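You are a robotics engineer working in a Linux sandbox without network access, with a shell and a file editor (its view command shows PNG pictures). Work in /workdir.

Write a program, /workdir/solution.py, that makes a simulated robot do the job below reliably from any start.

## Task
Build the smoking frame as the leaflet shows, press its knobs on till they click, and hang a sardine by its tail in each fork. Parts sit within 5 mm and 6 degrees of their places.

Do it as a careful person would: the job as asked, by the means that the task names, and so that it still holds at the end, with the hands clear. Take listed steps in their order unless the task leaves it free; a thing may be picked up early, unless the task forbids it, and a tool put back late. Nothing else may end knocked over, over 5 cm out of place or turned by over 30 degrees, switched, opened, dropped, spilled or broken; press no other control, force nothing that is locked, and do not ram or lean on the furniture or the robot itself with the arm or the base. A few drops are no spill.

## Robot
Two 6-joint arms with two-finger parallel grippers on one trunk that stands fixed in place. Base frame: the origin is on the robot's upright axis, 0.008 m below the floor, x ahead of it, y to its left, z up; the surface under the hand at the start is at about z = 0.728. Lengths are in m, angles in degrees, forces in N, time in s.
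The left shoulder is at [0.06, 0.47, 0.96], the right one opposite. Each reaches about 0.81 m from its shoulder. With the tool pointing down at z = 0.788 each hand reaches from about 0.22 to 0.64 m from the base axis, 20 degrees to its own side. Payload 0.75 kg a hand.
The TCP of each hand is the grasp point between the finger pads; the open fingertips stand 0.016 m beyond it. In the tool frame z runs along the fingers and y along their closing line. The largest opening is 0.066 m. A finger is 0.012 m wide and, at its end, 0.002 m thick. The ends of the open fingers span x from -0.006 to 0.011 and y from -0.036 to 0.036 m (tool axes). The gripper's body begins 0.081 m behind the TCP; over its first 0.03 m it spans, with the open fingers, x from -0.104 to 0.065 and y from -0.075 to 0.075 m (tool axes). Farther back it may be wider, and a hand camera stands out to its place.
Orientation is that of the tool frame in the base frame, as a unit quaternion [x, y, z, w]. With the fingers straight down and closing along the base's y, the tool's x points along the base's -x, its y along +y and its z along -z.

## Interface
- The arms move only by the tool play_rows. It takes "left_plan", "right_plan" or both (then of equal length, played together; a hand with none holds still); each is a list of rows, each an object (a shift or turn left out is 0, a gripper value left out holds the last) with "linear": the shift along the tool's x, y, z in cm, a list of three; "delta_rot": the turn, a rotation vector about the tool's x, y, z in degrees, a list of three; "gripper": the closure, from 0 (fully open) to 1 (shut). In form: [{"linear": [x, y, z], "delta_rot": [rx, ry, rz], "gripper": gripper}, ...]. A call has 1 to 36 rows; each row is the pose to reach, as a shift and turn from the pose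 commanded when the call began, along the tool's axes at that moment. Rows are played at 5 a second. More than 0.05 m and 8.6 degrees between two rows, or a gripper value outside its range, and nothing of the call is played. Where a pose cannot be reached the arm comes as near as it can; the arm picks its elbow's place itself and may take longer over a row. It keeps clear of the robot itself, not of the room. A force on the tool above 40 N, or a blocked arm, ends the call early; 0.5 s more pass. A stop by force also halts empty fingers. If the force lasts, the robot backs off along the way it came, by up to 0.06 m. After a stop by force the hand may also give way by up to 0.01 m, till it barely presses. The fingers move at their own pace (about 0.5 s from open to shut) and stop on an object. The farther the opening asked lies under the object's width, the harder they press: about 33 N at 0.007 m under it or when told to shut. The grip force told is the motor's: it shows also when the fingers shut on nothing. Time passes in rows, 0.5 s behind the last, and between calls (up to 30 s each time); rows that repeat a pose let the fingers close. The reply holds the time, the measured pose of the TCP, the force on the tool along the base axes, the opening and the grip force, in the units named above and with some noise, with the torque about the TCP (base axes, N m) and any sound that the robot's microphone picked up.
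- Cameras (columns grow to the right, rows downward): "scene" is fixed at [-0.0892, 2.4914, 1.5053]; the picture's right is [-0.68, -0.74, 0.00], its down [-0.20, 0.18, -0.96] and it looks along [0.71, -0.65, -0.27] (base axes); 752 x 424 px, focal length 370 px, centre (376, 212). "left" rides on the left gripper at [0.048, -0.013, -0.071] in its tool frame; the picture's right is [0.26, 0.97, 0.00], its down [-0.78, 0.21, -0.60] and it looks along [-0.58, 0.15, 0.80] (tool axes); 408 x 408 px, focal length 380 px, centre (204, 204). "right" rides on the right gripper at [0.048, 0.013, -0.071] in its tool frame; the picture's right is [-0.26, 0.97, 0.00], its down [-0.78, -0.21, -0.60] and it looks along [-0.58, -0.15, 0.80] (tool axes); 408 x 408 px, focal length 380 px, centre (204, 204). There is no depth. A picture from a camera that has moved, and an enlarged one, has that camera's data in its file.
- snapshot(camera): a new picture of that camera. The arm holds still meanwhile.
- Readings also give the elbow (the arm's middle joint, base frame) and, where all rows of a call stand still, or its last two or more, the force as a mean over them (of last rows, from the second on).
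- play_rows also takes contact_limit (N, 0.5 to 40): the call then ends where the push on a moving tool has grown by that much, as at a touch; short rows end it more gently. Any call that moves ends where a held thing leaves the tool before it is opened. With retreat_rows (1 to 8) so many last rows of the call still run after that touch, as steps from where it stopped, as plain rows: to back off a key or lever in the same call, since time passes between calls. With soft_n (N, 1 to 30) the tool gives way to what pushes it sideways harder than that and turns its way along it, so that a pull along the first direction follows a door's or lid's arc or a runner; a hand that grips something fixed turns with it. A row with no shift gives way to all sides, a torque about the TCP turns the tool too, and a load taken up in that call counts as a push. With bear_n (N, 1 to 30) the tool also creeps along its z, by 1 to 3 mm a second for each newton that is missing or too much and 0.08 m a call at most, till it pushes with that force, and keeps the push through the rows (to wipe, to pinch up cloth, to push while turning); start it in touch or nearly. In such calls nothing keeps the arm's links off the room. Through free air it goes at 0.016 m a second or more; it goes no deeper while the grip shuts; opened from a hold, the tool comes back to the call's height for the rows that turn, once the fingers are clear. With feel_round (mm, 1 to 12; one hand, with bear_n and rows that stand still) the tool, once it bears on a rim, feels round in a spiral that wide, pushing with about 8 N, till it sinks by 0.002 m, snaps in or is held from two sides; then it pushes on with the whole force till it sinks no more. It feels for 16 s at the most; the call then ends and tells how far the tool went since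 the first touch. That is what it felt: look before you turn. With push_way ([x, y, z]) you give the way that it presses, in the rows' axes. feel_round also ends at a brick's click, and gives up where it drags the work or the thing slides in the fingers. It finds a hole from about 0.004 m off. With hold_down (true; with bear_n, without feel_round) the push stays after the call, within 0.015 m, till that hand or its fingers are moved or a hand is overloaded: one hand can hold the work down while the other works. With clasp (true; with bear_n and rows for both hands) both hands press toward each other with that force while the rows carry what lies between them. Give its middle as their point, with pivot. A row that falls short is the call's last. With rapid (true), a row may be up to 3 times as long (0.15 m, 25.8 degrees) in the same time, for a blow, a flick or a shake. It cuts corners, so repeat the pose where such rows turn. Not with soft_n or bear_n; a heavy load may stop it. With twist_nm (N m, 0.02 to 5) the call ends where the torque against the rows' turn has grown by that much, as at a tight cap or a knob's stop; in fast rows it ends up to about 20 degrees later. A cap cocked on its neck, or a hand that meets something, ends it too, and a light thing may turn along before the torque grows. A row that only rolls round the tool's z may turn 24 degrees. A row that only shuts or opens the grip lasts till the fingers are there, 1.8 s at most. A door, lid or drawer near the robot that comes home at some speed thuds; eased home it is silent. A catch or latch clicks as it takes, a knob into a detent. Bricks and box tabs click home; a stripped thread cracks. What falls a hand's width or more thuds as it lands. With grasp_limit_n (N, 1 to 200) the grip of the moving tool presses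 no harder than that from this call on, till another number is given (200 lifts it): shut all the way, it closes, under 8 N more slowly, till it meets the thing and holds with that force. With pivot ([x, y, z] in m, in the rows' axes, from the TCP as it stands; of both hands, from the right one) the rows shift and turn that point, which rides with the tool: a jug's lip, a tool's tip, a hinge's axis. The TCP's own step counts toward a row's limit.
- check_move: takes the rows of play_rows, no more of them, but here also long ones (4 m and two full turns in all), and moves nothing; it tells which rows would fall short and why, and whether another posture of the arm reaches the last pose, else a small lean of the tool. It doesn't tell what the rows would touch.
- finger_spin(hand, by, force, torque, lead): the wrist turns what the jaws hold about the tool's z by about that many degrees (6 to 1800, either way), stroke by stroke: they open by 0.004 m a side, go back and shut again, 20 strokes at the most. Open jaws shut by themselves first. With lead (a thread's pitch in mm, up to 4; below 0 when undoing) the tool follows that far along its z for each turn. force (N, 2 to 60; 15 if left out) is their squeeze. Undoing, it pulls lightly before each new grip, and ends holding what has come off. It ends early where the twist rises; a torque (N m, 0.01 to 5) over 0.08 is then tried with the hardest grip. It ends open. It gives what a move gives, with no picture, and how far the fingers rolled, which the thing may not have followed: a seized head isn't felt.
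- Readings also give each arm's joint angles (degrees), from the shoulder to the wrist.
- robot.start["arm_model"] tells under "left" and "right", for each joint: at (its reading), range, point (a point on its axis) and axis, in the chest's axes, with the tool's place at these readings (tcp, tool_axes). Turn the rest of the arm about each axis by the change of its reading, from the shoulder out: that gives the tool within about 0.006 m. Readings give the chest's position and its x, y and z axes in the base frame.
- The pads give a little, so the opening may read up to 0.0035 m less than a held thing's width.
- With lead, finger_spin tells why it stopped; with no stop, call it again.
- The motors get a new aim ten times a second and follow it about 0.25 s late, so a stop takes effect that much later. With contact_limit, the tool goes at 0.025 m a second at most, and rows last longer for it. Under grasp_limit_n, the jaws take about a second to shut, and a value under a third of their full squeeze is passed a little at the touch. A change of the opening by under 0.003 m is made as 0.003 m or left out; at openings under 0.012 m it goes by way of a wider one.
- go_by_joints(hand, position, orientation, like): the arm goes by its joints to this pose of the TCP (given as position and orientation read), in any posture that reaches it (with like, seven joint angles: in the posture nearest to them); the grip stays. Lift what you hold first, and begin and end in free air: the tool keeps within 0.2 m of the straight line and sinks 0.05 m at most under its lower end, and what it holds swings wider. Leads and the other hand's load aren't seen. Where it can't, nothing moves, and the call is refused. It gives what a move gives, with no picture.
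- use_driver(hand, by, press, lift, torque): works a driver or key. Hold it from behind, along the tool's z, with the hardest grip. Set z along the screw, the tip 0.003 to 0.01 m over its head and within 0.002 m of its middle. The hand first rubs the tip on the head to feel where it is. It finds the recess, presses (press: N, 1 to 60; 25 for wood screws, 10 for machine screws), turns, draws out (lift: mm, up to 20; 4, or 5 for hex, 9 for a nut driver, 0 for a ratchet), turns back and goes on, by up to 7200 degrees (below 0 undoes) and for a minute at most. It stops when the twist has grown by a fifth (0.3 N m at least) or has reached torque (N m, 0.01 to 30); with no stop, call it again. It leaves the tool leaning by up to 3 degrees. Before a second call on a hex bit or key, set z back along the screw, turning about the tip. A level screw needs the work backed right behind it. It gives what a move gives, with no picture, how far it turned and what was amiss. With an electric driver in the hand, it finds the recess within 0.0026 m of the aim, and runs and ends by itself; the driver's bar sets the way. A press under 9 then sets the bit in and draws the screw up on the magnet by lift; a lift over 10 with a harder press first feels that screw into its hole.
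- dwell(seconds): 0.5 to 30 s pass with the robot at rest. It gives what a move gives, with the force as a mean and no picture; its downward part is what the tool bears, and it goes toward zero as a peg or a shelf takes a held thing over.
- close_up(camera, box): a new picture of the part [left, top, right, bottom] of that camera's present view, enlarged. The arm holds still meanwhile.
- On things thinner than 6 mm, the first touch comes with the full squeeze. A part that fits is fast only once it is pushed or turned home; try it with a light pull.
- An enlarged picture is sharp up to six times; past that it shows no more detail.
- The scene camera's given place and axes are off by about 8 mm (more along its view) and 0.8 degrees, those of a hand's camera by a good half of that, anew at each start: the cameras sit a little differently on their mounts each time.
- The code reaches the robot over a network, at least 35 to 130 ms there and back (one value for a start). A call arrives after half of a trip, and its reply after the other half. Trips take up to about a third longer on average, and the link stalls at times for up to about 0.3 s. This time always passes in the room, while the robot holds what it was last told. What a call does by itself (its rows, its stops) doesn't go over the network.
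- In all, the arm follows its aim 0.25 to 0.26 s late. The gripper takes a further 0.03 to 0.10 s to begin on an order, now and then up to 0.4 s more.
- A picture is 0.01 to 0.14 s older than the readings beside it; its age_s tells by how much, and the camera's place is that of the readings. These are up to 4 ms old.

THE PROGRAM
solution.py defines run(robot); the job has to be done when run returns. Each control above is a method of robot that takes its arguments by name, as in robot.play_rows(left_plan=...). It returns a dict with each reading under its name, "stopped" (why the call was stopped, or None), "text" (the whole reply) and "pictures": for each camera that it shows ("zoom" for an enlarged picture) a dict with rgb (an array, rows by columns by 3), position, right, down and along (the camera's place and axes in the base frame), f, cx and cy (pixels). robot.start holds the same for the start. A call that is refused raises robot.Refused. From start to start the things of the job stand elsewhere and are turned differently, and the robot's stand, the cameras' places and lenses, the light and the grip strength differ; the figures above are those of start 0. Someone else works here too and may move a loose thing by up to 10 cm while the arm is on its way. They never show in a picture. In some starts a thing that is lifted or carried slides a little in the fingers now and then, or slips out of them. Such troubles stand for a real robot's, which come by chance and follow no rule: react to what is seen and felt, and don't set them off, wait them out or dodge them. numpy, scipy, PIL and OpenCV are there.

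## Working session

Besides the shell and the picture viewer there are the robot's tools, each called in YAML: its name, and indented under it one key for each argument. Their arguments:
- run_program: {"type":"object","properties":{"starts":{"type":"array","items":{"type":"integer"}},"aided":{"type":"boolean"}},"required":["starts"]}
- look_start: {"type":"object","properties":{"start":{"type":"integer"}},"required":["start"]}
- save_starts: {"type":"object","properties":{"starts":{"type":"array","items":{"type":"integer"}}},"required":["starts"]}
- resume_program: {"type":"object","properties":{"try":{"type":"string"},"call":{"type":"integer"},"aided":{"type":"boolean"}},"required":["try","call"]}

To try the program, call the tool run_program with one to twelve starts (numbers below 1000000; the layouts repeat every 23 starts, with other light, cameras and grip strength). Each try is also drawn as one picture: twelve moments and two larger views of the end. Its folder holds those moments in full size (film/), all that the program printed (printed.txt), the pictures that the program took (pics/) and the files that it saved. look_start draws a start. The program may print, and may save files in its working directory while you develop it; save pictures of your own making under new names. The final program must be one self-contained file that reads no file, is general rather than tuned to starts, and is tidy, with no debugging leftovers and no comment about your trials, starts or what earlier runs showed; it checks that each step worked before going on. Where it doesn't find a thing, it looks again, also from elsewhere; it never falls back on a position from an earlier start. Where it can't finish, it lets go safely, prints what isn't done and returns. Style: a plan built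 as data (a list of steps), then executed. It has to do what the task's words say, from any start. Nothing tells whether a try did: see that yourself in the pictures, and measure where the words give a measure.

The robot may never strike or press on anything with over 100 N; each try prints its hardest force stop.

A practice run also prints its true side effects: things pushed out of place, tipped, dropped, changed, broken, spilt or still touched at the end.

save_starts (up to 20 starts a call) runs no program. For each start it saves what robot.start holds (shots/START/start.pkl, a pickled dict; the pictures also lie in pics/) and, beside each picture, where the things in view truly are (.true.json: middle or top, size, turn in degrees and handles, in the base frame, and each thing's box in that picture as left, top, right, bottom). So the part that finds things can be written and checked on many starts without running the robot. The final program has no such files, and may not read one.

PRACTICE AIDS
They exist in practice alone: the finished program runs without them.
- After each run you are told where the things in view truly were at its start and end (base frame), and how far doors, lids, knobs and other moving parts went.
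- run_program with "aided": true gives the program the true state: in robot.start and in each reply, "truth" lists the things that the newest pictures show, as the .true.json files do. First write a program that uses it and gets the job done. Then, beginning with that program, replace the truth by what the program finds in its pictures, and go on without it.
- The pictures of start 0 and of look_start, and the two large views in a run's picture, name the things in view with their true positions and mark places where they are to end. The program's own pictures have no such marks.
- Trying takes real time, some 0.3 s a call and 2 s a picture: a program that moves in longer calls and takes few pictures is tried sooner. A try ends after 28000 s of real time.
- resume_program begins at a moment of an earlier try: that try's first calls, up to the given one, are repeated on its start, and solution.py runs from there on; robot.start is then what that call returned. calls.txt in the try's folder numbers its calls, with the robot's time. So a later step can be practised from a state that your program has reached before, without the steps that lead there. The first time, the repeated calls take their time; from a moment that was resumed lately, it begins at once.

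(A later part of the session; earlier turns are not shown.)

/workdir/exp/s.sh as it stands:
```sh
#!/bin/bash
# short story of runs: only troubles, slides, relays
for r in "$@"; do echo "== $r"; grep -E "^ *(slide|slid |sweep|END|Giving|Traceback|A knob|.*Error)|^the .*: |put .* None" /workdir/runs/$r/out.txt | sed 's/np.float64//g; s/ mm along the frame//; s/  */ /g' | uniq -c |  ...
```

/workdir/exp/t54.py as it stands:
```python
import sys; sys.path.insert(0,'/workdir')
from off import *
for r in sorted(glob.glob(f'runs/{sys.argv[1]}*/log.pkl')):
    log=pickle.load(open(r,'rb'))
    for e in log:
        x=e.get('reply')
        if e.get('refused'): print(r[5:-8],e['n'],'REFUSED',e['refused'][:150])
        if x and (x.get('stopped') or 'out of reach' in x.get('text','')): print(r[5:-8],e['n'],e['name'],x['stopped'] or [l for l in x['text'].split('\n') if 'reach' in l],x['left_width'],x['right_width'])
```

run_program:
  starts: [26,57,94,99,105,106,113,83,88]
  aided: true

```text
start 26: the program ran to its end; ended at 2907 s after 1041 calls; force stops 0; side effects: none; picture: runs/044_start26/film.png
truly, at the start (base frame, m): frame base middle [0.595, 0.345, 0.747], turned -92.0 degrees; frame post middle [0.386, 0.708, 0.746], turned -8.0 degrees; drip trough middle [0.479, 0.452, 0.74], turned -88.0 degrees; frame post middle [0.339, 0.012, 0.746], turned -171.0 degrees; drip trough middle [0.46, 0.232, 0.74], turned 78.0 degrees; fork bar middle [0.37, 0.348, 0.748], turned -93.0 degrees; brined sardine middle [0.537, 0.716, 0.747], turned 79.0 degrees; brined sardine middle [0.601, 0.7, 0.747], turned 74.0 degrees; brined sardine middle [0.665, 0.684, 0.747], turned 77.0 degrees; brined sardine middle [0.486, -0.002, 0.747], turned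 -92.0 degrees; brined sardine middle [0.624, -0.034, 0.747], turned 104.0 degrees; brined sardine middle [0.766, 0.012, 0.737], turned -75.0 degrees; lock knob middle [0.438, 0.623, 0.744], turned -92.0 degrees; lock knob middle [0.416, 0.082, 0.744], turned 147.0 degrees; post cradle middle [0.336, 0.024, 0.737], turned -81.0 degrees; bar rest middle [0.39, 0.347, 0.735], turned -93.0 degrees
truly, at the end (base frame, m): frame base middle [0.595, 0.345, 0.747], turned -92.0 degrees; frame post middle [0.387, 0.709, 0.746], turned -8.0 degrees; drip trough middle [0.479, 0.452, 0.74], turned -88.0 degrees; frame post middle [0.646, 0.534, 0.875], turned 104.0 degrees; drip trough middle [0.46, 0.232, 0.74], turned 78.0 degrees; fork bar middle [0.37, 0.348, 0.748], turned -93.0 degrees; brined sardine middle [0.537, 0.716, 0.747], turned 79.0 degrees; brined sardine middle [0.601, 0.7, 0.747], turned 74.0 degrees; brined sardine middle [0.411, -0.096, 0.737], turned -89.0 degrees; brined sardine middle [0.486, -0.002, 0.747], turned -92.0 degrees; brined sardine middle [0.623, -0.033, 0.747], turned 94.0 degrees; brined sardine middle [0.631, -0.148, 0.737], turned -137.0 degrees; lock knob middle [0.438, 0.623, 0.744], turned -92.0 degrees; lock knob middle [0.416, 0.082, 0.744], turned 147.0 degrees

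start 57: the program ran to its end; ended at 1234 s after 495 calls; force stops 0; side effects: none; picture: runs/044_start57/film.png
truly, at the start (base frame, m): frame base middle [0.608, 0.034, 0.744], turned -89.0 degrees; frame post middle [0.35, 0.364, 0.744], turned 8.0 degrees; drip trough middle [0.486, 0.097, 0.738], turned -87.0 degrees; frame post middle [0.404, -0.344, 0.744], turned 156.0 degrees; drip trough middle [0.774, -0.041, 0.738], turned 84.0 degrees; fork bar middle [0.385, 0.013, 0.745], turned -89.0 degrees; brined sardine middle [0.494, 0.405, 0.745], turned 84.0 degrees; brined sardine middle [0.559, 0.394, 0.745], turned 79.0 degrees; brined sardine middle [0.624, 0.436, 0.745], turned 78.0 degrees; brined sardine middle [0.61, -0.379, 0.745], turned -67.0 degrees; brined sardine middle [0.672, -0.356, 0.745], turned -72.0 degrees; brined sardine middle [0.794, -0.295, 0.738], turned -133.0 degrees; lock knob middle [0.447, 0.208, 0.741], turned 90.0 degrees; lock knob middle [0.506, -0.076, 0.741], turned -128.0 degrees; post cradle middle [0.408, -0.333, 0.735], turned -114.0 degrees; bar rest middle [0.405, 0.014, 0.733], turned -89.0 degrees
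truly, at the end (base frame, m): frame base middle [0.588, 0.032, 0.744], turned -83.0 degrees; frame post middle [0.597, 0.224, 0.851], turned 172.0 degrees; drip trough middle [0.569, 0.115, 0.746], turned -83.0 degrees; frame post middle [0.642, -0.153, 0.851], turned 24.0 degrees; drip trough middle [0.587, -0.056, 0.746], turned -83.0 degrees; fork bar middle [0.385, 0.013, 0.745], turned -89.0 degrees; brined sardine middle [0.494, 0.405, 0.745], turned 84.0 degrees; brined sardine middle [0.559, 0.394, 0.745], turned 79.0 degrees; brined sardine middle [0.624, 0.436, 0.745], turned 78.0 degrees; brined sardine middle [0.61, -0.379, 0.745], turned -67.0 degrees; brined sardine middle [0.672, -0.357, 0.745], turned -72.0 degrees; brined sardine middle [0.794, -0.295, 0.738], turned -132.0 degrees; lock knob middle [0.447, 0.208, 0.741], turned 90.0 degrees; lock knob middle [0.5, -0.072, 0.741], turned -131.0 degrees

start 94: the program ran to its end; ended at 2155 s after 952 calls; force stops 0; side effects: none; picture: runs/044_start94/film.png
truly, at the start (base frame, m): frame base middle [0.548, -0.176, 0.745], turned 97.0 degrees; frame post middle [0.31, 0.201, 0.744], turned -11.0 degrees; drip trough middle [0.413, -0.07, 0.738], turned -88.0 degrees; frame post middle [0.313, -0.501, 0.744], turned 175.0 degrees; drip trough middle [0.416, -0.252, 0.738], turned -93.0 degrees; fork bar middle [0.322, -0.161, 0.746], turned -91.0 degrees; brined sardine middle [0.467, 0.202, 0.746], turned 76.0 degrees; brined sardine middle [0.535, 0.185, 0.746], turned 85.0 degrees; brined sardine middle [0.601, 0.182, 0.746], turned 88.0 degrees; brined sardine middle [0.476, -0.595, 0.746], turned -98.0 degrees; brined sardine middle [0.563, -0.587,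 0.746], turned 98.0 degrees; brined sardine middle [0.661, -0.567, 0.74], turned 96.0 degrees; lock knob middle [0.38, 0.098, 0.742], turned -82.0 degrees; lock knob middle [0.377, -0.4, 0.742], turned -102.0 degrees; bar rest middle [0.343, -0.161, 0.733], turned -91.0 degrees; post cradle middle [0.307, 0.189, 0.735], turned -101.0 degrees
truly, at the end (base frame, m): frame base middle [0.548, -0.176, 0.745], turned 97.0 degrees; frame post middle [0.494, 0.009, 0.852], turned 146.0 degrees; drip trough middle [0.569, -0.261, 0.746], turned -83.0 degrees; frame post middle [0.541, -0.369, 0.852], turned 8.0 degrees; drip trough middle [0.548, -0.089, 0.746], turned 97.0 degrees; fork bar middle [0.542, -0.177, 0.95], turned 97.0 degrees; brined sardine middle [0.543, -0.265, 0.881], turned -175.0 degrees; brined sardine middle [0.535, -0.207, 0.881], turned -156.0 degrees; brined sardine middle [0.528, -0.15, 0.881], turned 180.0 degrees; brined sardine middle [0.549, -0.322, 0.881], turned 173.0 degrees; brined sardine middle [0.513, -0.035, 0.881], turned -165.0 degrees; brined sardine middle [0.527, -0.091, 0.881], turned 143.0 degrees; lock knob middle [0.496, 0.009, 0.969], turned -125.0 degrees; lock knob middle [0.543, -0.368, 0.969], turned -102.0 degrees

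start 99: the program ran to its end; ended at 2235 s after 1005 calls; force stops 0; side effects: none; picture: runs/044_start99/film.png
truly, at the start (base frame, m): frame base middle [0.571, 0.262, 0.748], turned -83.0 degrees; frame post middle [0.316, 0.629, 0.747], turned 3.0 degrees; drip trough middle [0.435, 0.416, 0.741], turned -87.0 degrees; frame post middle [0.354, -0.106, 0.747], turned -171.0 degrees; drip trough middle [0.45, 0.149, 0.741], turned -90.0 degrees; fork bar middle [0.344, 0.269, 0.749], turned -89.0 degrees; brined sardine middle [0.499, 0.633, 0.748], turned 101.0 degrees; brined sardine middle [0.565, 0.642, 0.748], turned 96.0 degrees; brined sardine middle [0.63, 0.651, 0.748], turned 99.0 degrees; brined sardine middle [0.527, -0.163, 0.748], turned 119.0 degrees; brined sardine middle [0.586, -0.114, 0.748], turned -75.0 degrees; brined sardine middle [0.649, -0.094, 0.748], turned -72.0 degrees; lock knob middle [0.409, 0.611, 0.745], turned -87.0 degrees; lock knob middle [0.41, 0.031, 0.745], turned -100.0 degrees; post cradle middle [0.351, -0.094, 0.738], turned -81.0 degrees; bar rest middle [0.364, 0.269, 0.736], turned -89.0 degrees
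truly, at the end (base frame, m): frame base middle [0.571, 0.262, 0.748], turned -83.0 degrees; frame post middle [0.579, 0.454, 0.855], turned -174.0 degrees; drip trough middle [0.549, 0.347, 0.749], turned -83.0 degrees; frame post middle [0.624, 0.077, 0.855], turned -91.0 degrees; drip trough middle [0.572, 0.174, 0.749], turned -83.0 degrees; fork bar middle [0.578, 0.263, 0.953], turned -83.0 degrees; brined sardine middle [0.571, 0.408, 0.884], turned 22.0 degrees; brined sardine middle [0.578, 0.35, 0.884], turned 14.0 degrees; brined sardine middle [0.592, 0.235, 0.884], turned 1.0 degrees; brined sardine middle [0.585, 0.293, 0.884], turned 16.0 degrees; brined sardine middle [0.597, 0.177, 0.884], turned 15.0 degrees; brined sardine middle [0.602, 0.119, 0.884], turned 23.0 degrees; lock knob middle [0.577, 0.454, 0.971], turned -52.0 degrees

start 105: the program ran to its end; ended at 2093 s after 923 calls; force stops 0; side effects: none; picture: runs/044_start105/film.png
truly, at the start (base frame, m): frame base middle [0.539, 0.293, 0.747], turned -97.0 degrees; frame post middle [0.334, 0.687, 0.746], turned -9.0 degrees; drip trough middle [0.41, 0.464, 0.74], turned -92.0 degrees; frame post middle [0.361, -0.105, 0.746], turned -177.0 degrees; drip trough middle [0.422, 0.221, 0.74], turned -92.0 degrees; fork bar middle [0.299, 0.329, 0.748], turned -96.0 degrees; brined sardine middle [0.473, 0.66, 0.747], turned 87.0 degrees; brined sardine middle [0.539, 0.653, 0.747], turned 82.0 degrees; brined sardine middle [0.654, 0.69, 0.74], turned -102.0 degrees; brined sardine middle [0.47, -0.037, 0.747], turned -93.0 degrees; brined sardine middle [0.536, -0.044, 0.747], turned -98.0 degrees; brined sardine middle [0.672, -0.051, 0.74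], turned -151.0 degrees; lock knob middle [0.397, 0.619, 0.744], turned -136.0 degrees; lock knob middle [0.388, 0.052, 0.744], turned 103.0 degrees; clamp strip middle [0.346, -0.489, 0.745], turned -6.0 degrees; strip rest middle [0.338, -0.57, 0.734], turned -96.0 degrees
truly, at the end (base frame, m): frame base middle [0.539, 0.293, 0.747], turned -97.0 degrees; frame post middle [0.594, 0.477, 0.854], turned -167.0 degrees; drip trough middle [0.518, 0.209, 0.748], turned -97.0 degrees; frame post middle [0.545, 0.1, 0.854], turned 52.0 degrees; drip trough middle [0.54, 0.378, 0.748], turned -98.0 degrees; fork bar middle [0.546, 0.292, 0.951], turned -97.0 degrees; brined sardine middle [0.568, 0.377, 0.883], turned -167.0 degrees; brined sardine middle [0.553, 0.262, 0.883], turned 145.0 degrees; brined sardine middle [0.556, 0.32, 0.883], turned 154.0 degrees; brined sardine middle [0.576, 0.435, 0.883], turned -167.0 degrees; brined sardine middle [0.538, 0.147, 0.883], turned -152.0 degrees; brined sardine middle [0.542, 0.205, 0.883], turned 154.0 degrees; lock knob middle [0.544, 0.101, 0.97], turned 98.0 degrees; lock knob middle [0.592, 0.477, 0.97], turned 149.0 degrees

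start 106: the program ran to its end; ended at 1784 s after 764 calls; force stops 0; side effects: none; picture: runs/044_start106/film.png
truly, at the start (base frame, m): frame base middle [0.509, 0.238, 0.744], turned -92.0 degrees; frame post middle [0.295, 0.611, 0.744], turned -3.0 degrees; drip trough middle [0.389, 0.343, 0.738], turned -99.0 degrees; frame post middle [0.291, -0.149, 0.744], turned -172.0 degrees; drip trough middle [0.376, 0.117, 0.738], turned -86.0 degrees; fork bar middle [0.282, 0.252, 0.746], turned -93.0 degrees; brined sardine middle [0.453, 0.61, 0.745], turned 95.0 degrees; brined sardine middle [0.52, 0.613, 0.745], turned 90.0 degrees; brined sardine middle [0.585, 0.616, 0.745], turned 93.0 degrees; brined sardine middle [0.426, -0.155, 0.745], turned 95.0 degrees; brined sardine middle [0.512, -0.12, 0.745], turned -97.0 degrees; brined sardine middle [0.64, -0.166, 0.74], turned 39.0 degrees; lock knob middle [0.367, 0.601, 0.741], turned -135.0 degrees; lock knob middle [0.366, -0.014, 0.741], turned 74.0 degrees; post cradle middle [0.288, -0.137, 0.735], turned -81.0 degrees; bar rest middle [0.303, 0.251, 0.733], turned -93.0 degrees
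truly, at the end (base frame, m): frame base middle [0.509, 0.238, 0.744], turned -92.0 degrees; frame post middle [0.546, 0.427, 0.852], turned 178.0 degrees; drip trough middle [0.503, 0.324, 0.746], turned -92.0 degrees; frame post middle [0.533, 0.047, 0.852], turned 38.0 degrees; drip trough middle [0.496, 0.153, 0.746], turned -92.0 degrees; fork bar middle [0.515, 0.238, 0.949], turned -92.0 degrees; brined sardine middle [0.527, 0.267, 0.88], turned -160.0 degrees; brined sardine middle [0.531, 0.382, 0.88], turned 150.0 degrees; brined sardine middle [0.525, 0.208, 0.88], turned 152.0 degrees; brined sardine middle [0.521, 0.15, 0.881], turned 157.0 degrees; brined sardine middle [0.525, 0.325, 0.881], turned -161.0 degrees; brined sardine middle [0.52, 0.093, 0.881], turned -165.0 degrees; lock knob middle [0.544, 0.427, 0.968], turned 118.0 degrees

start 113: the program ran to its end; ended at 2026 s after 868 calls; force stops 0; side effects: none; picture: runs/044_start113/film.png
truly, at the start (base frame, m): frame base middle [0.56, -0.065, 0.735], turned 81.0 degrees; frame post middle [0.346, 0.303, 0.734], turned -1.0 degrees; drip trough middle [0.436, 0.082, 0.728], turned -93.0 degrees; drip trough middle [0.408, -0.129, 0.728], turned -88.0 degrees; fork bar middle [0.304, -0.046, 0.736], turned -97.0 degrees; brined sardine middle [0.495, 0.31, 0.735], turned 82.0 degrees; brined sardine middle [0.56, 0.297, 0.735], turned 77.0 degrees; brined sardine middle [0.624, 0.284, 0.735], turned 80.0 degrees; brined sardine middle [0.441, -0.381, 0.735], turned -106.0 degrees; brined sardine middle [0.524, -0.433, 0.735], turned -109.0 degrees; brined sardine middle [0.684, -0.452, 0.728], turned -14.0 degrees; lock knob middle [0.409, 0.275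, 0.732], turned -110.0 degrees; post cradle middle [0.237, -0.372, 0.725], turned -96.0 degrees; post cradle middle [0.345, 0.291, 0.725], turned -91.0 degrees; brining board middle [0.524, -0.431, 0.721], turned -107.0 degrees; brining board middle [0.559, 0.296, 0.721], turned -101.0 degrees
truly, at the end (base frame, m): frame base middle [0.534, -0.086, 0.735], turned 89.0 degrees; frame post middle [0.507, 0.105, 0.842], turned 159.0 degrees; drip trough middle [0.546, 0.0, 0.736], turned -92.0 degrees; frame post middle [0.499, -0.275, 0.842], turned 80.0 degrees; drip trough middle [0.543, -0.171, 0.736], turned -91.0 degrees; fork bar middle [0.527, -0.086, 0.94], turned 89.0 degrees; brined sardine middle [0.519, 0.001, 0.871], turned 160.0 degrees; brined sardine middle [0.52, 0.06, 0.871], turned -174.0 degrees; brined sardine middle [0.521, -0.056, 0.871], turned -150.0 degrees; brined sardine middle [0.515, -0.172, 0.871], turned 171.0 degrees; brined sardine middle [0.516, -0.114, 0.871], turned 175.0 degrees; brined sardine middle [0.513, -0.23, 0.871], turned 171.0 degrees; lock knob middle [0.509, 0.104, 0.958], turned -44.0 degrees

start 83: the program ran to its end; ended at 1857 s after 816 calls; force stops 0; side effects: none; picture: runs/044_start83/film.png
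truly, at the start (base frame, m): frame base middle [0.514, 0.338, 0.745], turned -92.0 degrees; frame post middle [0.301, 0.711, 0.744], turned -3.0 degrees; drip trough middle [0.395, 0.443, 0.739], turned -99.0 degrees; frame post middle [0.296, -0.049, 0.744], turned -172.0 degrees; drip trough middle [0.381, 0.217, 0.739], turned -86.0 degrees; fork bar middle [0.287, 0.352, 0.746], turned -93.0 degrees; brined sardine middle [0.459, 0.71, 0.746], turned 95.0 degrees; brined sardine middle [0.525, 0.713, 0.746], turned 90.0 degrees; brined sardine middle [0.591, 0.716, 0.746], turned 93.0 degrees; brined sardine middle [0.432, -0.056, 0.746], turned 95.0 degrees; brined sardine middle [0.518, -0.02, 0.746], turned -97.0 degrees; brined sardine middle [0.645, -0.067, 0.741], turned 39.0 degrees; lock knob middle [0.372, 0.701, 0.742], turned -135.0 degrees; lock knob middle [0.372, 0.086, 0.742], turned 74.0 degrees; post cradle middle [0.293, -0.037, 0.736], turned -81.0 degrees; brining board middle [0.518, -0.018, 0.732], turned -95.0 degrees
truly, at the end (base frame, m): frame base middle [0.514, 0.338, 0.745], turned -92.0 degrees; frame post middle [0.551, 0.527, 0.852], turned -162.0 degrees; drip trough middle [0.502, 0.252, 0.747], turned -92.0 degrees; frame post middle [0.538, 0.147, 0.852], turned -42.0 degrees; drip trough middle [0.507, 0.423, 0.747], turned -92.0 degrees; fork bar middle [0.521, 0.338, 0.95], turned -92.0 degrees; brined sardine middle [0.535, 0.424, 0.881], turned 35.0 degrees; brined sardine middle [0.537, 0.483, 0.881], turned -115.0 degrees; brined sardine middle [0.529, 0.25, 0.881], turned 128.0 degrees; brined sardine middle [0.533, 0.366, 0.881], turned 67.0 degrees; brined sardine middle [0.531, 0.309, 0.881], turned -67.0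 degrees; brined sardine middle [0.523, 0.193, 0.881], turned -157.0 degrees; lock knob middle [0.55, 0.527, 0.969], turned 146.0 degrees

start 88: the program ran to its end; ended at 4155 s after 1840 calls; force stops 7, the hardest at 41 N; side effects: none; picture: runs/044_start88/film.png
truly, at the start (base frame, m): frame base middle [0.576, 0.139, 0.74], turned -91.0 degrees; frame post middle [0.346, 0.477, 0.739], turned 6.0 degrees; drip trough middle [0.453, 0.26, 0.734], turned -91.0 degrees; frame post middle [0.366, -0.205, 0.739], turned 175.0 degrees; drip trough middle [0.458, 0.008, 0.734], turned -87.0 degrees; fork bar middle [0.365, 0.138, 0.741], turned -90.0 degrees; brined sardine middle [0.499, 0.505, 0.741], turned 89.0 degrees; brined sardine middle [0.565, 0.5, 0.741], turned 84.0 degrees; brined sardine middle [0.68, 0.433, 0.731], turned -95.0 degrees; brined sardine middle [0.525, -0.294, 0.741], turned -130.0 degrees; brined sardine middle [0.643, -0.235, 0.741], turned -103.0 degrees; brined sardine middle [0.733, -0.237, 0.741], turned -124.0 degrees; lock knob middle [0.421, 0.411, 0.737], turned 118.0 degrees; lock knob middle [0.491, -0.148, 0.737], turned -64.0 degrees; bar rest middle [0.385, 0.138, 0.729], turned -90.0 degrees; post cradle middle [0.366, -0.193, 0.731], turned -95.0 degrees
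truly, at the end (base frame, m): frame base middle [0.576, 0.139, 0.74], turned -92.0 degrees; frame post middle [0.611, 0.328, 0.847], turned 179.0 degrees; drip trough middle [0.569, 0.225, 0.742], turned -92.0 degrees; drip trough middle [0.565, 0.054, 0.742], turned -92.0 degrees; fork bar middle [0.582, 0.139, 0.945], turned -92.0 degrees; brined sardine middle [0.595, 0.226, 0.876], turned -50.0 degrees; brined sardine middle [0.597, 0.283, 0.876], turned 51.0 degrees; brined sardine middle [0.593, 0.11, 0.876], turned 157.0 degrees; brined sardine middle [0.589, -0.006, 0.876], turned 21.0 degrees; brined sardine middle [0.594, 0.168, 0.876], turned 69.0 degrees; brined sardine middle [0.585, 0.052, 0.876], turned -153.0 degrees; lock knob middle [0.609, 0.328, 0.964], turned 41.0 degrees
```

```bash
cd /workdir; exp/s.sh 044_start{26,57,94,99,105,106,113,83,88} | cut -c1-170
```

```text
== 044_start26
 sweep 19 119
 slide RAKE left sardine 7.2 [array([0.728, 0.12 , 0.935]), array([0.728, 0.12 , 0.875]), array([0.663, 0.008, 0.875]), array([0.6
 sweep 6 173
 sweep 5 186
 slide RAKE right sardine 8.0 [array([ 0.675, -0.054, 0.922]), array([ 0.675, -0.054, 0.862]), array([ 0.65 , -0.098, 0.862]), arr
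 sweep 6 224
 sweep 6 238
 slide RAKE right sardine 6.9 [array([ 0.703, -0.079, 0.934]), array([ 0.703, -0.079, 0.874]), array([ 0.665, -0.111, 0.874]), arr
 sweep 6 278
 sweep 6 292
 slide RAKE right sardine 6.0 [array([ 0.701, -0.111, 0.935]), array([ 0.701, -0.111, 0.875]), array([ 0.654, -0.128, 0.875]), arr
 sweep 6 329
 sweep 6 344
 slide RAKE right sardine 4.9 [array([ 0.688, -0.117, 0.912]), array([ 0.688, -0.117, 0.852]), array([ 0.641, -0.134, 0.852]), arr
 sweep 6 382
 sweep 6 396
 slide right sardine 10.3 [39. -7. 14.] [28.3944 8.0226] [ 25. 65. 46. 4. 38. 156.] call 400
 slid [ 0.6711 -0.1305 0.7353] -83.35102579809424
 sweep 5 425
 slide right sardine 16.8 [39. -7. 15.] [-49.4123 -10.0135] [ 20. 67. 51. -123. -27. 95.] call 429
 slid [ 0.6818 -0.1252 0.7351] -71.73526611669188
 sweep 5 461
 slide right sardine 24.3 [41. -7. 20.] [-46.0141 -16.4311] [ 22. 67. 51. -126. -19. 95.] call 465
 slid [ 0.6964 -0.1167 0.7346] -83.80862666526205
 sweep 5 503
 slide RAKE right sardine 5.0 [array([ 0.697, -0.107, 0.912]), array([ 0.697, -0.107, 0.852]), array([ 0.65 , -0.124, 0.852]), arr
 sweep 6 543
 sweep 5 555
 slide right sardine 26.1 [38. -8. 20.] [-47.6812 -18.529 ] [ 22. 68. 49. -127. -21. 95.] call 559
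 slid [ 0.6915 -0.1175 0.7351] -71.94591594972293
 sweep 6 599
 slide RAKE right sardine 5.6 [array([ 0.669, -0.112, 0.902]), array([ 0.669, -0.112, 0.842]), array([ 0.622, -0.129, 0.842]), arr
the clearing of the posts' surroundings: it lies elsewhere
 slide RAKE right sardine 5.5 [array([ 0.685, -0.101, 0.914]), array([ 0.685, -0.101, 0.854]), array([ 0.638, -0.118, 0.854]), arr
 sweep 6 640
 sweep 5 652
 sweep 10 675
 slide right sardine 13.7 [39. -5. 12.] [-41.9606 -1.8745] [ 23. 66. 50. 34. 29. -49.] call 679
 slid [ 0.5879 -0.1435 0.7373] -81.35394705506052
 sweep 5 718
the post at -190: it lies elsewhere
the post at -190: stopped in row 7 (left hand): the held thing left the tool; the commanded pose is now the measured one
 sweep 3 765
 sweep 9 785
 sweep 21 836
the post at -190: the post is nowhere to be seen
 sweep 4 853
 sweep 9 880
 sweep 21 933
the post at -190: the post is nowhere to be seen
 sweep 4 952
 sweep 8 975
 sweep 21 1025
the post at -190: the post is nowhere to be seen
Giving up: the post at -190 keeps failing
END 1041 cpu 462
== 044_start57
 sweep 19 121
 slide RAKE right trough 5.2 [array([ 0.707, -0.119, 0.93 ]), array([ 0.707, -0.119, 0.87 ]), array([ 0.652, -0.214, 0.87 ]), arra
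 sweep 6 159
 slide RAKE right trough 3.7 [array([ 0.674, -0.185, 0.907]), array([ 0.674, -0.185, 0.847]), array([ 0.636, -0.217, 0.847]), arra
 sweep 5 192
 sweep 5 205
 slide RAKE right trough 3.6 [array([ 0.653, -0.197, 0.907]), array([ 0.653, -0.197, 0.847]), array([ 0.644, -0.247, 0.847]), arra
 sweep 5 239
 sweep 5 251
the trough at +86: stopped in row 21 (right hand): the held thing left the tool; the commanded pose is now the measured one
 sweep 4 416
 put 86.0 right None call 422
 slide left post 41.8 [-6. 2. 57.] [-60. 0.] [ 13. 49. 87. -72. -32. 49.] call 456
 slid [0.5994 0.0294 0.7225] -79.68748340784586
 sweep 6 494
     14 the fork bar at +0: no hand can bring it
Giving up: the fork bar at +0 keeps failing
END 495 cpu 190
== 044_start94
 sweep 19 122
 put -87 left None call 562
 put 87 left None call 632
 put -87 left None call 698
 slide right sardine 5.2 [-66. 6. 6.] [-30.6412 39.8076] [ -4. 66. 49. 132. -59. -72.] call 775
 slid [ 0.6047 -0.5603 0.7376] 94.7973344086927
 sweep 5 813
END 952 cpu 310
== 044_start99
 sweep 19 112
 put 145 right None call 597
 slide left sardine 2.4 [-24. 2. 12.] [-1.2686 -7.8031] [-16. 59. 51. 1. 62. 82.] call 656
 slid [0.5837 0.6495 0.7449] 98.35677631462399
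 sweep 4 687
 slide right sardine 4.3 [53. -2. 12.] [13.8825 9.2808] [25. 63. 46. 15. 61. 93.] call 731
 slid [ 0.5107 -0.1137 0.7458] -74.85181677903446
 sweep 4 769
 put 145 right None call 775
 slide PUSH right sardine 5.4 [-19. 11. 30.] [34. 65. 45. -3. 27. 3.] call 839
 sweep 6 863
 sweep 5 875
 slide right sardine 3.6 [-67. -2. 10.] [-31.3966 0.2585] [ 48. 62. 51. -33. 60. 86.] call 879
 slid [ 0.585 -0.1853 0.7452] -48.08970888758058
 sweep 4 908
 put 145 right None call 917
END 1005 cpu 338
== 044_start105
 sweep 19 117
 put -145 right None call 531
 put 87 right None call 589
 slide PUSH left sardine 5.0 [-18. -34. 19.] [-22. 51. 73. 3. 22. -4.] call 661
 sweep 5 681
 sweep 5 694
 slide left sardine 4.1 [49. -2. 20.] [-16.1039 -10.1834] [-13. 60. 51. -13. 57. 76.] call 698
 slid [0.5908 0.6665 0.7379] -98.10539344963496
 sweep 4 728
 slide right sardine 6.1 [50. 3. 14.] [-53.3563 -0.8995] [ 29. 64. 56. -122. -23. 107.] call 777
 slid [ 0.5909 -0.1198 0.7395] -150.62014750104254
 sweep 5 822
 put 87 right None call 829
END 923 cpu 304
== 044_start106
 sweep 19 109
 put 87 right None call 541
 put 145 right None call 602
 put 145 right None call 660
END 764 cpu 248
== 044_start113
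 sweep 19 121
 slide left post 5.0 [-7. 0. 57.] [-60. 0.] [ 32. 45. 100. -14. -26. 9.] call 216
 slid [ 0.5315 -0.086 0.7161] 87.95024059884152
 sweep 6 251
 slide left sardine 2.4 [-21. 1. 12.] [14.2848 -7.2134] [15. 59. 54. 17. 58. 86.] call 739
 slid [0.5854 0.3174 0.7366] 79.9578899561118
 sweep 4 770
 put 29 left None call 777
END 868 cpu 313
== 044_start83
 sweep 19 114
 put 145 right None call 663
 put 145 right None call 725
END 816 cpu 269
== 044_start88
 sweep 19 123
 sweep 19 171
 sweep 19 211
the trough at +86: it lies elsewhere
the knob at -190: it lies elsewhere
the sardine at -87: it does not go in
 slide right sardine 3.1 [45. -2. 11.] [-29.6344 -0.7088] [ 12. 55. 68. 32. 37. -61.] call 839
 slid [ 0.6134 -0.2129 0.7354] -104.00280517274217
 sweep 5 872
 put 87 right None call 882
the sardine at -29: the sardine is not in the left hand
 sweep 4 909
 slide PUSH left sardine 5.1 [-21. 10. 32.] [ 2. 55. 68. 3. 22. -4.] call 1007
 sweep 5 1031
 sweep 5 1044
 slide left sardine 5.0 [-64. -8. 6.] [ 48.0658 -12.8925] [-14. 58. 64. 36. 59. 94.] call 1048
 slid [0.6166 0.4149 0.7275] -97.09359202531303
 sweep 5 1078
 slide left sardine 2.8 [-27. -1. 14.] [-16.53 4.935] [ 0. 61. 53. 14. 54. -77.] call 1082
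 slid [0.6588 0.4097 0.7231] -68.6633714562119
 sweep 5 1119
 slide left sardine 14.5 [-29. -2. 11.] [ 1.5429 -9.5596] [ 3. 62. 50. -1. 60. 96.] call 1123
 slid [0.6744 0.4415 0.724 ] -88.65034719079017
 sweep 4 1152
 slide left sardine 5.1 [-29. -2. 12.] [ 1.9025 -9.4777] [ 1. 66. 42. -1. 64. 96.] call 1156
 slid [0.5762 0.4825 0.7238] -86.46963357871347
 sweep 4 1195
 slide right sardine 5.6 [58. -1. 9.] [40.8115 7.3128] [ 8. 65. 52. 46. 35. 98.] call 1285
 slid [ 0.659 -0.2792 0.7346] -124.23427542794863
 sweep 4 1322
 put 87 right None call 1328
the sardine at +87: the sardine is not in the left hand
 sweep 4 1356
 slide left sardine 1.3 [-21. -1. 9.] [13.8652 5.8779] [ 57. 48. 82. -8. 64. -25.] call 1360
 slid [0.3274 0.0589 0.7234] -86.78523379207327
 sweep 5 1391
the sardine at +87: the sardine is not in the left hand
 sweep 3 1410
the sardine at +87: the sardine is not in the left hand
 sweep 4 1431
 slide left sardine 1.9 [-27. 0. 11.] [-16.0124 -0.4844] [ 49. 36. 108. 21. 26. -56.] call 1435
 slid [0.324 0.034 0.7225] -87.33429304944826
 sweep 4 1467
 slide left sardine 2.1 [-24. -2. 12.] [-1.1359 7.3475] [ 61. 44. 89. -11. 44. -19.] call 1472
 slid [0.3223 0.0851 0.7235] -87.79069265659902
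 sweep 4 1505
the sardine at +87: the sardine is not in the left hand
 sweep 4 1526
the sardine at +87: the sardine is not in the left hand
 sweep 5 1550
the sardine at +87: the sardine is not in the left hand
 sweep 5 1575
 slide PUSH left board -58.2 [ -0. -112. 20.] [ -8. 29. 120. -0. 30. -16.] call 1633
the return of the boards: it lies elsewhere
 slide PUSH left board -47.8 [ -0. -112. 20.] [ -8. 30. 118. -0. 32. -14.] call 1639
 sweep 5 1659
 slide PUSH left board -38.1 [ -0. -112. 20.] [ -7. 32. 115. -0. 33. -14.] call 1659
 sweep 5 1679
 slide PUSH left board -37.8 [ -0. -112. 20.] [ -8. 32. 115. -0. 33. -14.] call 1679
 sweep 5 1700
 slide PUSH left board -37.6 [ -0. -112. 20.] [ -7. 32. 115. -1. 33. -13.] call 1700
 sweep 5 1720
 slide PUSH left board -35.3 [ 0. 112. 20.] [ -8. 32. 115. 0. 32. -15.] call 1720
 sweep 5 1740
 slide PUSH left board -37.0 [ 0. 112. 20.] [ -8. 32. 115. -0. 33. -14.] call 1740
 sweep 5 1761
 slide PUSH left board -38.4 [ -0. -112. 20.] [ -7. 32. 115. -0. 33. -14.] call 1761
 sweep 5 1780
END 1840 cpu 661
```

```bash
cd /workdir; head -90 runs/044_start88/out.txt | cut -c1-200; python3 exp/t54.py 044 2>&1 | tail -14 | cut -c1-220
```

```text
[2.1 0.2 1.4 1.  0.9 1.1 0.8 1.3 0.7 1.5 1.1 1.1 0.4 1.1 1.3 0.5 0.5 0.5 0.5 0.9 1.3 1.2 3.3 0.3] [0.5918 0.1298 0.7161] -91.97232825043443
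  sweep 19 123
    board 0.79 0.0 [ 0.6566 -0.2429  0.7191]
    board 0.64 0.0 [0.5818 0.4988 0.7192]
    board 0.42 0.24 [0.6612 0.4879 0.7132]
    board 0.42 0.8 [0.6111 0.4858 0.7169]
    fork bar 0.58 0.0 [0.3846 0.1312 0.737 ]
    fork bar 0.58 0.85 [0.3889 0.0727 0.7368]
    fork bar 0.5 0.7 [0.3877 0.015  0.7376]
    trough 0.81 0.0 [0.4674 0.2522 0.7246]
    trough 0.79 0.0 [0.4721 0.0002 0.728 ]
    trough 0.5 0.0 [ 0.6984 -0.2337  0.7292]
    cradle 0.63 0.0 [ 0.3797 -0.1995  0.7179]
    cradle 0.4 0.0 [0.3604 0.4603 0.7144]
     inspected 0.49 [0.3581 0.4615 0.7171] [-2.3  1.1  2.6] [-0.2073 -0.1192]
    sardine 0.81 0.0 [ 0.6567 -0.2448  0.7346]
    sardine 0.8 0.0 [ 0.7463 -0.2475  0.735 ]
    sardine 0.71 0.0 [ 0.5374 -0.3024  0.735 ]
    sardine 0.65 0.0 [0.5148 0.507  0.7349]
    sardine 0.56 0.0 [0.5807 0.5021 0.735 ]
    sardine 0.56 0.53 [ 0.7556 -0.2368  0.7278]
    sardine 0.56 0.0 [0.6966 0.4293 0.7263]
    post 0.68 0.1 [ 0.3787 -0.2162  0.7335]
    post 0.49 0.0 [0.3582 0.4814 0.729 ]
     inspected 0.59 [0.3575 0.4791 0.7345] [-1.  -2.4  3.2] [-89.3477  -0.0028]
    post 0.47 0.9 [ 0.382  -0.1838  0.7334]
    knob 0.87 0.0 [ 0.5049 -0.156   0.7306]
    knob 0.59 0.0 [0.4374 0.4046 0.7329]
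  sweep 19 171
  sweep 19 211
the clearing of the posts' surroundings try 0.5 call 211
the post at -190 mm along the frame try 0.5 call 211
    fit 214 post [-1.6 -0.4 -2.  -0.  -0.  -0.2] 0.76
    settle 1 0.51
    settle 2 2.95
    shut 11.0
  put -190.0 left (np.float64(0.1), array([ 17.,  38., 111.,   7., -44.,  -4.])) call 221
    fit 231 anchor [-0.   0.8 -0.9 -0.   0.   0.2] 0.54
    LOST post 231
    fit 237 anchor [ 2.  -0.3  1.2 -0.   0.  -0.1] 0.83
    fit 237 post [ 4.8 -4.   3.9 -0.3  0.4  0.9] 0.76
  hover off 12.4 1.3
    fit 243 anchor [ 1.5  0.1  0.7 -0.  -0.  -0.1] 0.75
    fit 243 post [-0.7 -0.6  0.3  0.   0.1 -0.1] 0.72
  hover off 5.3 0.9
    settle 2 0.85
   lag -1.5 [0.2 0.2 1.5] [-3.1  1.6  0.3]
   lag -0.7 [0.8 0.4 0.7] [-3.2  1.3  1. ]
   lag 2.9 [-1.2  1.3 -2.9] [-3.4  1.6  2. ]
    fit 258 anchor [-0.4 -0.6 -0.8 -0.   0.   0.1] 0.74
    fit 258 post [ 0.5 -0.6 -0.7 -0.2  0.6  1. ] 0.8
  end off 3.0 [3.6844 1.1283]
    fit 269 anchor [ 0.3 -0.2  0.8 -0.   0.  -0. ] 0.76
    fit 269 post [-0.3 -0.1 -0.7 -0.5 -0.2 -0. ] 0.78
  sits [-0.3 -0.1 -0.7 -0.5 -0.2 -0. ]
the post at +190 mm along the frame try 0.5 call 269
    fit 275 post [ 0.1 -1.7  0.5 -0.   0.   0.2] 0.81
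    settle 0 0.53
    settle 2 0.6
    shut 11.3
  put 190.0 right (np.float64(0.4), array([ 40.,  57.,  80.,  16., -49., -11.])) call 281
    fit 294 anchor [ 3.1  0.2  2.2 -0.   0.  -0.3] 0.79
    fit 294 post [-0.8 -3.3 -2.6 -0.1 -0.6 -0.4] 0.55
  hover off 4.0 0.5
    settle 4 0.99
   lag 0.1 [ 0.6  0.3 -0.1] [-4.5 -5.3  2.1]
   lag -0.2 [0.6 0.1 0.2] [-4.2 -3.3  1.1]
   lag -0.2 [ 0.6 -0.5  0.2] [-4.1 -4.4  1.2]
    fit 310 anchor [-0.1 -0.7  1.9 -0.   0.  -0. ] 0.84
    fit 310 post [-1.2  0.1  0.6 -0.   0.4 -0.3] 0.83
  end off 0.3 [0.8044 0.5478]
    fit 317 anchor [ 0.6  0.6  0.9 -0.   0.   0. ] 0.77
    fit 317 post [ 0.4  0.1 -0.   0.  -0.1  0. ] 0.79
  sits [ 0.4  0.1 -0.   0.  -0.1  0. ]
the trough at -86 mm along the frame try 0.5 call 317
    fit 323 trough [-0.1 -1.1 -2.2 -0.  -0.  -0.3] 0.8
    settle 2 0.6
    settle 1 0.52
    shut 53.3
  put -86.0 left (np.float64(1.7), array([ 28.,  57.,  57.,  -3.,  61., -63.])) call 330
    fit 340 anchor [-2.   1.  -4.3 -0.  -0.   0. ] 0.68
    fit 340 trough [ 1.4  4.5 -3.4 -0.2 -0.5  0.4] 0.71
  hover off 6.8 0.8
    settle 3 0.65
   lag 4.2 [-0.1  0.  -4.2] [-4.3  2.7  6.9]
    fit 354 anchor [-2.6 -0.5 -2.5 -0.  -0.   0.1] 0.71
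    fit 354 trough [-0.6 -1.1  0.5  0.2  0.8 -0.3] 0.79
  end off 5.2 [5.3136 0.7804]
    fit 368 anchor [ 0.2  2.1 -0.2  0.  -0.   0.1] 0.61
    LOST trough 368
044_start26 753 play_rows stopped in row 7 (left hand): the held thing left the tool; the commanded pose is now the measured one 0.0 0.0661
044_start57 403 play_rows stopped in row 21 (right hand): the held thing left the tool; the commanded pose is now the measured one 0.0661 0.0
044_start57 475 play_rows stopped in row 2 (left hand): the arm was blocked; the commanded pose is now the measured one 0.0112 0.0661
044_start88 1647 play_rows stopped in row 13 (left hand): the force on the tool passed its limit at 41 N (the readings are from after the stop); the commanded pose is now the measured one 0.0509 0.066
044_start88 1667 play_rows stopped in row 13 (left hand): the force on the tool passed its limit at 40 N (the readings are from after the stop); the commanded pose is now the measured one 0.0506 0.066
044_start88 1688 play_rows stopped in row 11 (left hand): the force on the tool passed its limit at 40 N (the readings are from after the stop); the commanded pose is now the measured one 0.0514 0.066
044_start88 1708 play_rows stopped in row 12 (left hand): the force on the tool passed its limit at 40 N (the readings are from after the stop); the commanded pose is now the measured one 0.0509 0.066
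044_start88 1728 play_rows stopped in row 9 (left hand): the force on the tool passed its limit at 40 N (the readings are from after the stop); the commanded pose is now the measured one 0.0506 0.066
044_start88 1749 play_rows stopped in row 12 (left hand): the force on the tool passed its limit at 41 N (the readings are from after the stop); the commanded pose is now the measured one 0.0509 0.066
044_start88 1768 play_rows stopped in row 11 (left hand): the force on the tool passed its limit at 40 N (the readings are from after the stop); the commanded pose is now the measured one 0.0487 0.066
```

```bash
cd /workdir; cat src/g_eyes.py
```

```text
class Eyes(Lookout):
    """Close looks at things that are known roughly."""

    def screens(self, arm, without=()):
        """The shapes, with their poses, that may hide something from this arm's camera."""
        other = self.room.other(arm)
        fingers = [(FINGERS[side], other.tool @ pose((0, side * other.width / 2, 0))) for side in FINGERS]
        things = [(t.kind.shape, t.pose) for t in self.room.things if t not in without and t.kind.shape.solids]
        return [(HAND, other.tool)] + fingers + things

    def stands(self, arm, subjects, spots, rises, used):
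        """Two postures, other than the used ones, from which the camera sees the spots from ways well apart."""
        middles = np.array([spot.mean(0) for spot in spots])
        probes, owners = [], []
        for thing, spot in itertools.product(subjects, spots):
            points = apply(thing.pose, thing.kind.shape.outline(apply(inv(thing.pose), arm.kin.shoulder))[0])
            points = points[norm(points - spot.mean(0)) < 0.6 * norm(spot - spot.mean(0)).max()]
            if len(points):
                probes.append(self.rng.choice(points, 20))
                owners += [thing] * 20
        probes, target, other = np.vstack(probes), middles.mean(0), self.room.other(arm)
        screens = [(shape, inv(T), np.array([T is not thing.pose for thing in owners])) for shape, T in self.screens(arm)]
        links = self.room.balls(other, other.q, other.width)[len(Room.GRIPPER):]

        def merit(camera):
            eye = camera[:3, 3]
            hidden = ~arm.lens.shows(apply(inv(camera), probes))
            hidden |= (cdist(np.linspace(eye, target, 20), links[:, :3]) < links[:, 3] + 0.01).any()
            for shape, T, foreign in screens:
                hidden |= shape.hides(apply(T, eye), apply(T, probes), MM) & foreign
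            hidden = hidden.reshape(-1, 20).mean(1)
            framed = arm.lens.shows(apply(inv(camera), np.vstack(spots))).mean()
            rise = np.arcsin(unit(eye - middles)[:, 2]) / DEG
            astray = np.abs(rise - np.clip(rise, *rises)).max() / 15
            return 2 * framed - 3 * (hidden.mean() + hidden.max()) - 2 * norm(eye - middles).max() - astray

        far = max(0.55, norm(target - arm.kin.shoulder) - 0.3)
        postures = [arm.q] * int(arm.steady(arm.q)) + self.viewpoints(arm, target, (0.2, far), rises[1], rises[0], 120)
        if not postures:
            raise Trouble(f"the {arm.side} arm has nowhere to look from")
        cameras, postures = np.array([arm.kin.forward(q) @ arm.mount() for q in postures]), np.array(postures)
        merits = np.array([merit(camera) for camera in cameras])
        for picture in used:
            merits -= 0.5 * np.exp(-(norm(cameras[:, :3, 3] - picture.camera[:3, 3]) / 0.08) ** 2)
        ways = unit(cameras[:, :3, 3] - middles[:, None])
        apart = np.sqrt(np.clip(1 - (ways @ ways.transpose(0, 2, 1)) ** 2, 0, 0.75)).min(0)
        first = merits - 0.25 * np.abs(postures - arm.q).max(1)
        pairs = first[:, None] + merits + 4 * apart - 0.25 * cdist(postures, postures, "chebyshev")
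        return list(postures[list(np.unravel_index(pairs.argmax(), pairs.shape))])

    def photograph(self, arm, subjects, spots, rises, used=()):
        """A close picture of each spot from each of two new stands."""
        for attempt in range(3):
            pictures = []
            try:
                for q in self.stands(arm, subjects, spots, rises, used):
                    if np.abs(q - arm.q).max() > DEG:
                        self.travel(arm, q)
                    pictures += [arm.close_up(spot) for spot in spots]
                return pictures
            except Trouble:
                if attempt == 2:
                    raise

    def measure(self, pictures, thing, frame, sigma, least=0.45, keep=False):
        """Fit a thing to pictures, within about sigma in a frame, and update its pose unless that is to be kept."""
        screens = self.screens(pictures[0].arm, thing.members)
        fit = Fit(thing.kind.shape, pictures, thing.pose, frame, sigma, screens)
        if fit.score < 0.6:
            wide = Fit(thing.kind.shape, pictures, thing.pose, frame, np.minimum(5 * vec(*sigma), 20), screens)
            fit = wide if wide.score > max(fit.score + 0.1, 0.45) else fit
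        if fit.score < least:
            raise Lost(thing)
        if not keep:
            thing.pose = fit.pose
        return fit


class Finder(Eyes):
    """Finds things whose places are not known."""

    # How many there are of each kind, and how high above the table they are kept (mm).
    STOCK = {BOARD: (2, 0), BAR: (1, REST_HEIGHT), TROUGH: (2, 0), CRADLE: (2, 0), SARDINE: (6, 5), POST: (2, 10), KNOB: (2, 0)}
    BLACK = CRADLE, KNOB
    MAT = vec(600, 350)   # half its size
    daylight = None       # how bright the mat shows

    def mark_out(self, pictures):
        """Find the mat and the leaflet's stand on it; whatever lies well beyond the mat is kept clear of."""
        room, chart = self.room, Chart((0.15, -1.1), (1.1, 1.1), 0.005)
        plain = chart.plain(pictures, room.table)
        green = ndimage.binary_opening(plain < -0.5, iterations=3)
        (x, y, yaw), = chart.patches(green.astype(np.float32), self.MAT * MM, 1)
        green &= chart.distances(bundle([block(flat_pose(x, y, 0, yaw), (*-self.MAT, -1), (*self.MAT, 1))]), 0) < 0.04
        centre, size, angle = cv2.minAreaRect(chart.xy[green].astype(np.float32))
        mat, half = flat_pose(*centre, room.table, angle * DEG), vec(*size) / 2 / MM
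        room.mat = bundle([block(mat, (*-half, -999), (*half, 999))])
        (_, right), (far, left) = chart.xy[green].min(0) / MM - 100, chart.xy[green].max(0) / MM + 100
        room.unknown = room.unseen(left, 2000) + room.unseen(-2000, right) + room.unseen(right, left, far)
        plain[chart.distances(room.mat, room.table) > 0] = -1
        plain[chart.distances(bundle(room.all(BASE)[0].blocks()), room.table) < 0.01] = -1
        (x, y, yaw), = chart.patches(np.sign(plain - 0.8), vec(0.21, 0.095), 1)
        room.things.append(Thing(LEAFLET, flat_pose(x, y, room.table, yaw)))
        self.daylight = np.median(np.concatenate([p.rgb.max(2)[greenness(p.smooth) > 0.99] for p in pictures]))

    def lightness(self, rgb):
        """0 on black things and 1 on those that are bright or coloured."""
        return np.clip(((rgb.max(-1) + np.ptp(rgb, axis=-1)) / self.daylight - 0.46) / 0.2, 0, 1)

    def is_black(self, thing, pictures):
        points = thing.balls()[:, :3]
        return sum((0.5 - self.lightness(p.sample(p.project(points)))) @ sharpness(p, p.camera, points) for p in pictures) > 0

    def cradled(self, where):
        """Whether a post in this pose lies along a cradle."""
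        return any(all(cradle.covers(apply(where, z * MM * EZ)) for z in (80, 150)) for cradle in self.room.all(CRADLE))

    def guesses(self, kind, where):
        """Poses near this one in which a thing may lie, each with its sigma and what it lacks in likelihood; the likely ones first."""
        middle, table = Thing(kind, where).middle, self.room.table
        poses = [turned(where, EZ * turn, middle) for turn in ((0, math.pi) if kind in (POST, SARDINE) else (0,))]
        aboard = any(board.covers(middle) for board in self.room.all(BOARD))
        ground = table + BOARD_HEIGHT * MM * aboard
        for T in poses:
            if kind is SARDINE and aboard:
                yield flat_pose(*T[:2, 3], ground + 9 * MM, yaw_of(T)), (4, 4, 0.5, 1, 0.5, 3), 0
            elif kind is POST and self.cradled(T):
                yield shifted(T, (table + 17.5 * MM - middle[2]) * EZ), (0.5, 4, 4, 2, 0.3, 0), -0.15
            else:
                yield T, (4, 4, 4) + kind.sway, -0.08 * (kind is CRADLE)
        for T in poses if kind is SARDINE else ():
            yield flat_pose(*T[:2, 3], ground + 17.5 * MM, yaw_of(T)) @ spin(EX, 90), (4, 1, 4, 5, 3, 1), 0.1

    def examine(self, kind, where, pictures, without):
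        """The score of a thing near this pose in the pictures, and the thing."""
        views = sorted(pictures, key=lambda p: -sharpness(p, p.camera, apply(where, kind.balls[:, :3])).mean())[:5]
        screens = [(t.kind.shape, t.pose) for t in self.room.things if t.kind.shape.solids and t not in without]
        score, thing = -1, None
        for guess, sigma, handicap in self.guesses(kind, where):
            if handicap > 0 and not 0.25 < score < 0.72:
                break
            fit = Fit(kind.shape, views, guess, pose(Thing(kind, guess).middle, guess[:3, :3]), sigma, screens)
            if fit.score - handicap > score:
                score, thing = fit.score - handicap, Thing(kind, fit.pose)
        return score * (kind is POST or self.is_black(thing, views) == (kind in self.BLACK)), thing

    def inspect(self, thing, without=()):
        """Measure a thing in close pictures; returns its score."""
        arm = min(self.arms, key=lambda arm: norm(arm.kin.shoulder - thing.middle) + bool(arm.held))
        self.park(self.room.other(arm))
        score, seen = self.examine(thing.kind, thing.pose, self.photograph(arm, [thing], [thing.extent()], (45, 90)), [thing, *without])
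        print('     inspected', round(score, 2), seen.middle, ((seen.pose - thing.pose)[:3, 3] / MM).round(1), np.arcsin(seen.pose[2, :2]) / DEG)  # DEBUG
        if score > 0.42:
            thing.pose = seen.pose
        return score

    def search(self, kind, rests, chart, pictures, count, least, without=(), anywhere=False):
        """Up to so many things of a kind, not known yet, that rest so above the table and have the least score."""
        room = self.room
        rivals = [t for t in room.things if t not in without and (t.kind not in (BOARD, REST) or t.kind is kind)]
        allowed = chart.distances(room.mat, room.table) < -0.012
        if not anywhere:
            allowed &= chart.distances(bundle(b for t in rivals for b in t.blocks()), room.table + 0.007) > 0.012
        ground = self.lightness if kind in self.BLACK else greenness
        guesses = [where for rest in rests for where in chart.matches(pictures, ground, kind, shifted(rest, room.table * EZ), allowed, count + 2)]
        if kind is POST:
            guesses += [cradle.pose @ offset(x, 0, 10) @ POST.rests[0] for cradle in room.all(CRADLE) for x in both_ways(12.5)]
        found, spare_looks = [], 2
        for score, thing in sorted((self.examine(kind, where, pictures, without) for where in guesses), key=lambda pair: -pair[0]):
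            inside = np.mean(distances(bundle(b for t in rivals + found for b in t.blocks()), thing.balls()[:, :3]) < 0)
            if score > 0.35: print('   ', kind.name, round(score, 2), round(inside, 2), thing.middle)  # DEBUG
            if score > 0.25 and inside < 0.2 and len(found) < count and spare_looks:
                if score < 0.55:
                    with contextlib.suppress(Trouble):
                        score = self.inspect(thing, without)
                if score > least:
                    found.append(thing)
                else:
                    spare_looks -= 1
        return found

    def take_stock(self, chart, pictures, least):
        """Add the things that the pictures show; True if none is missing."""
        room = self.room
        for kind, (count, height) in self.STOCK.items():
            if len(room.all(kind)) < count:
                room.things += self.search(kind, [offset(z=height) @ kind.rests[0]], chart, pictures, count - len(room.all(kind)), least)
        for bar in room.all(BAR)[len(room.all(REST)):]:
            room.things.append(Thing(REST, flat_pose(*bar.pose[:2, 3], room.table, yaw_of(bar.pose))))
        return all(len(room.all(kind)) == count for kind, (count, _) in self.STOCK.items())

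    def complete(self, pictures=()):
        """Find all that is still unknown on the table, with new looks for what is missing."""
        room, pictures = self.room, list(pictures)
        middle = room.all(BASE)[0].pose[1, 3]
        low, high = (0.16, middle - 0.68), (0.88, middle + 0.68)
        for least in (0.5, 0.46, 0.42):
            pictures += self.sweep(Chart(low, high, 0.03).points(room.table).reshape(-1, 3), 18)
            if room.mat is None:
                self.mark_out(pictures)
            if self.take_stock(Chart(low, high, 0.003), pictures, least):
                break

    def survey(self):
        """Calibrate the arms and find everything; returns the frame's base."""
        base = Thing(BASE, self.calibrate())
        self.room.things.append(base)
        self.complete(self.album[2:])
        self.album.clear()
        return base

    def relocate(self, thing):
        """Look for a thing round where it was last, farther and farther out."""
        room, kind = self.room, thing.kind
        rests = [offset(z=height) @ rest for height in sorted({0, self.STOCK.get(kind, (1, 0))[1]}) for rest in kind.rests]
        reach = np.ptp(thing.extent(0), axis=0).max() / 2
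        for radius, views, least in ((0.11, 5, 0.52), (0.25, 9, 0.48), (1.2, 20, 0.44)):
            low = np.maximum(thing.middle[:2] - radius - reach, (0.15, -0.9))
            high = np.minimum(thing.middle[:2] + radius + reach, (1.0, 1.0))
            points = Chart(low, high, 0.03).points(room.table).reshape(-1, 3)
            pictures = self.sweep(points[(distances(room.mat, points) < 0) & (cdist(points[:, :2], thing.balls()[:, :2]).min(1) < radius)], views)
            found = self.search(kind, rests, Chart(low, high, 0.003), pictures, 1, least, thing.members, anywhere=radius < 1)
            if found:
                thing.pose = found[0].pose
                return
        raise Missing(f"the {kind.name} is nowhere to be seen")
```

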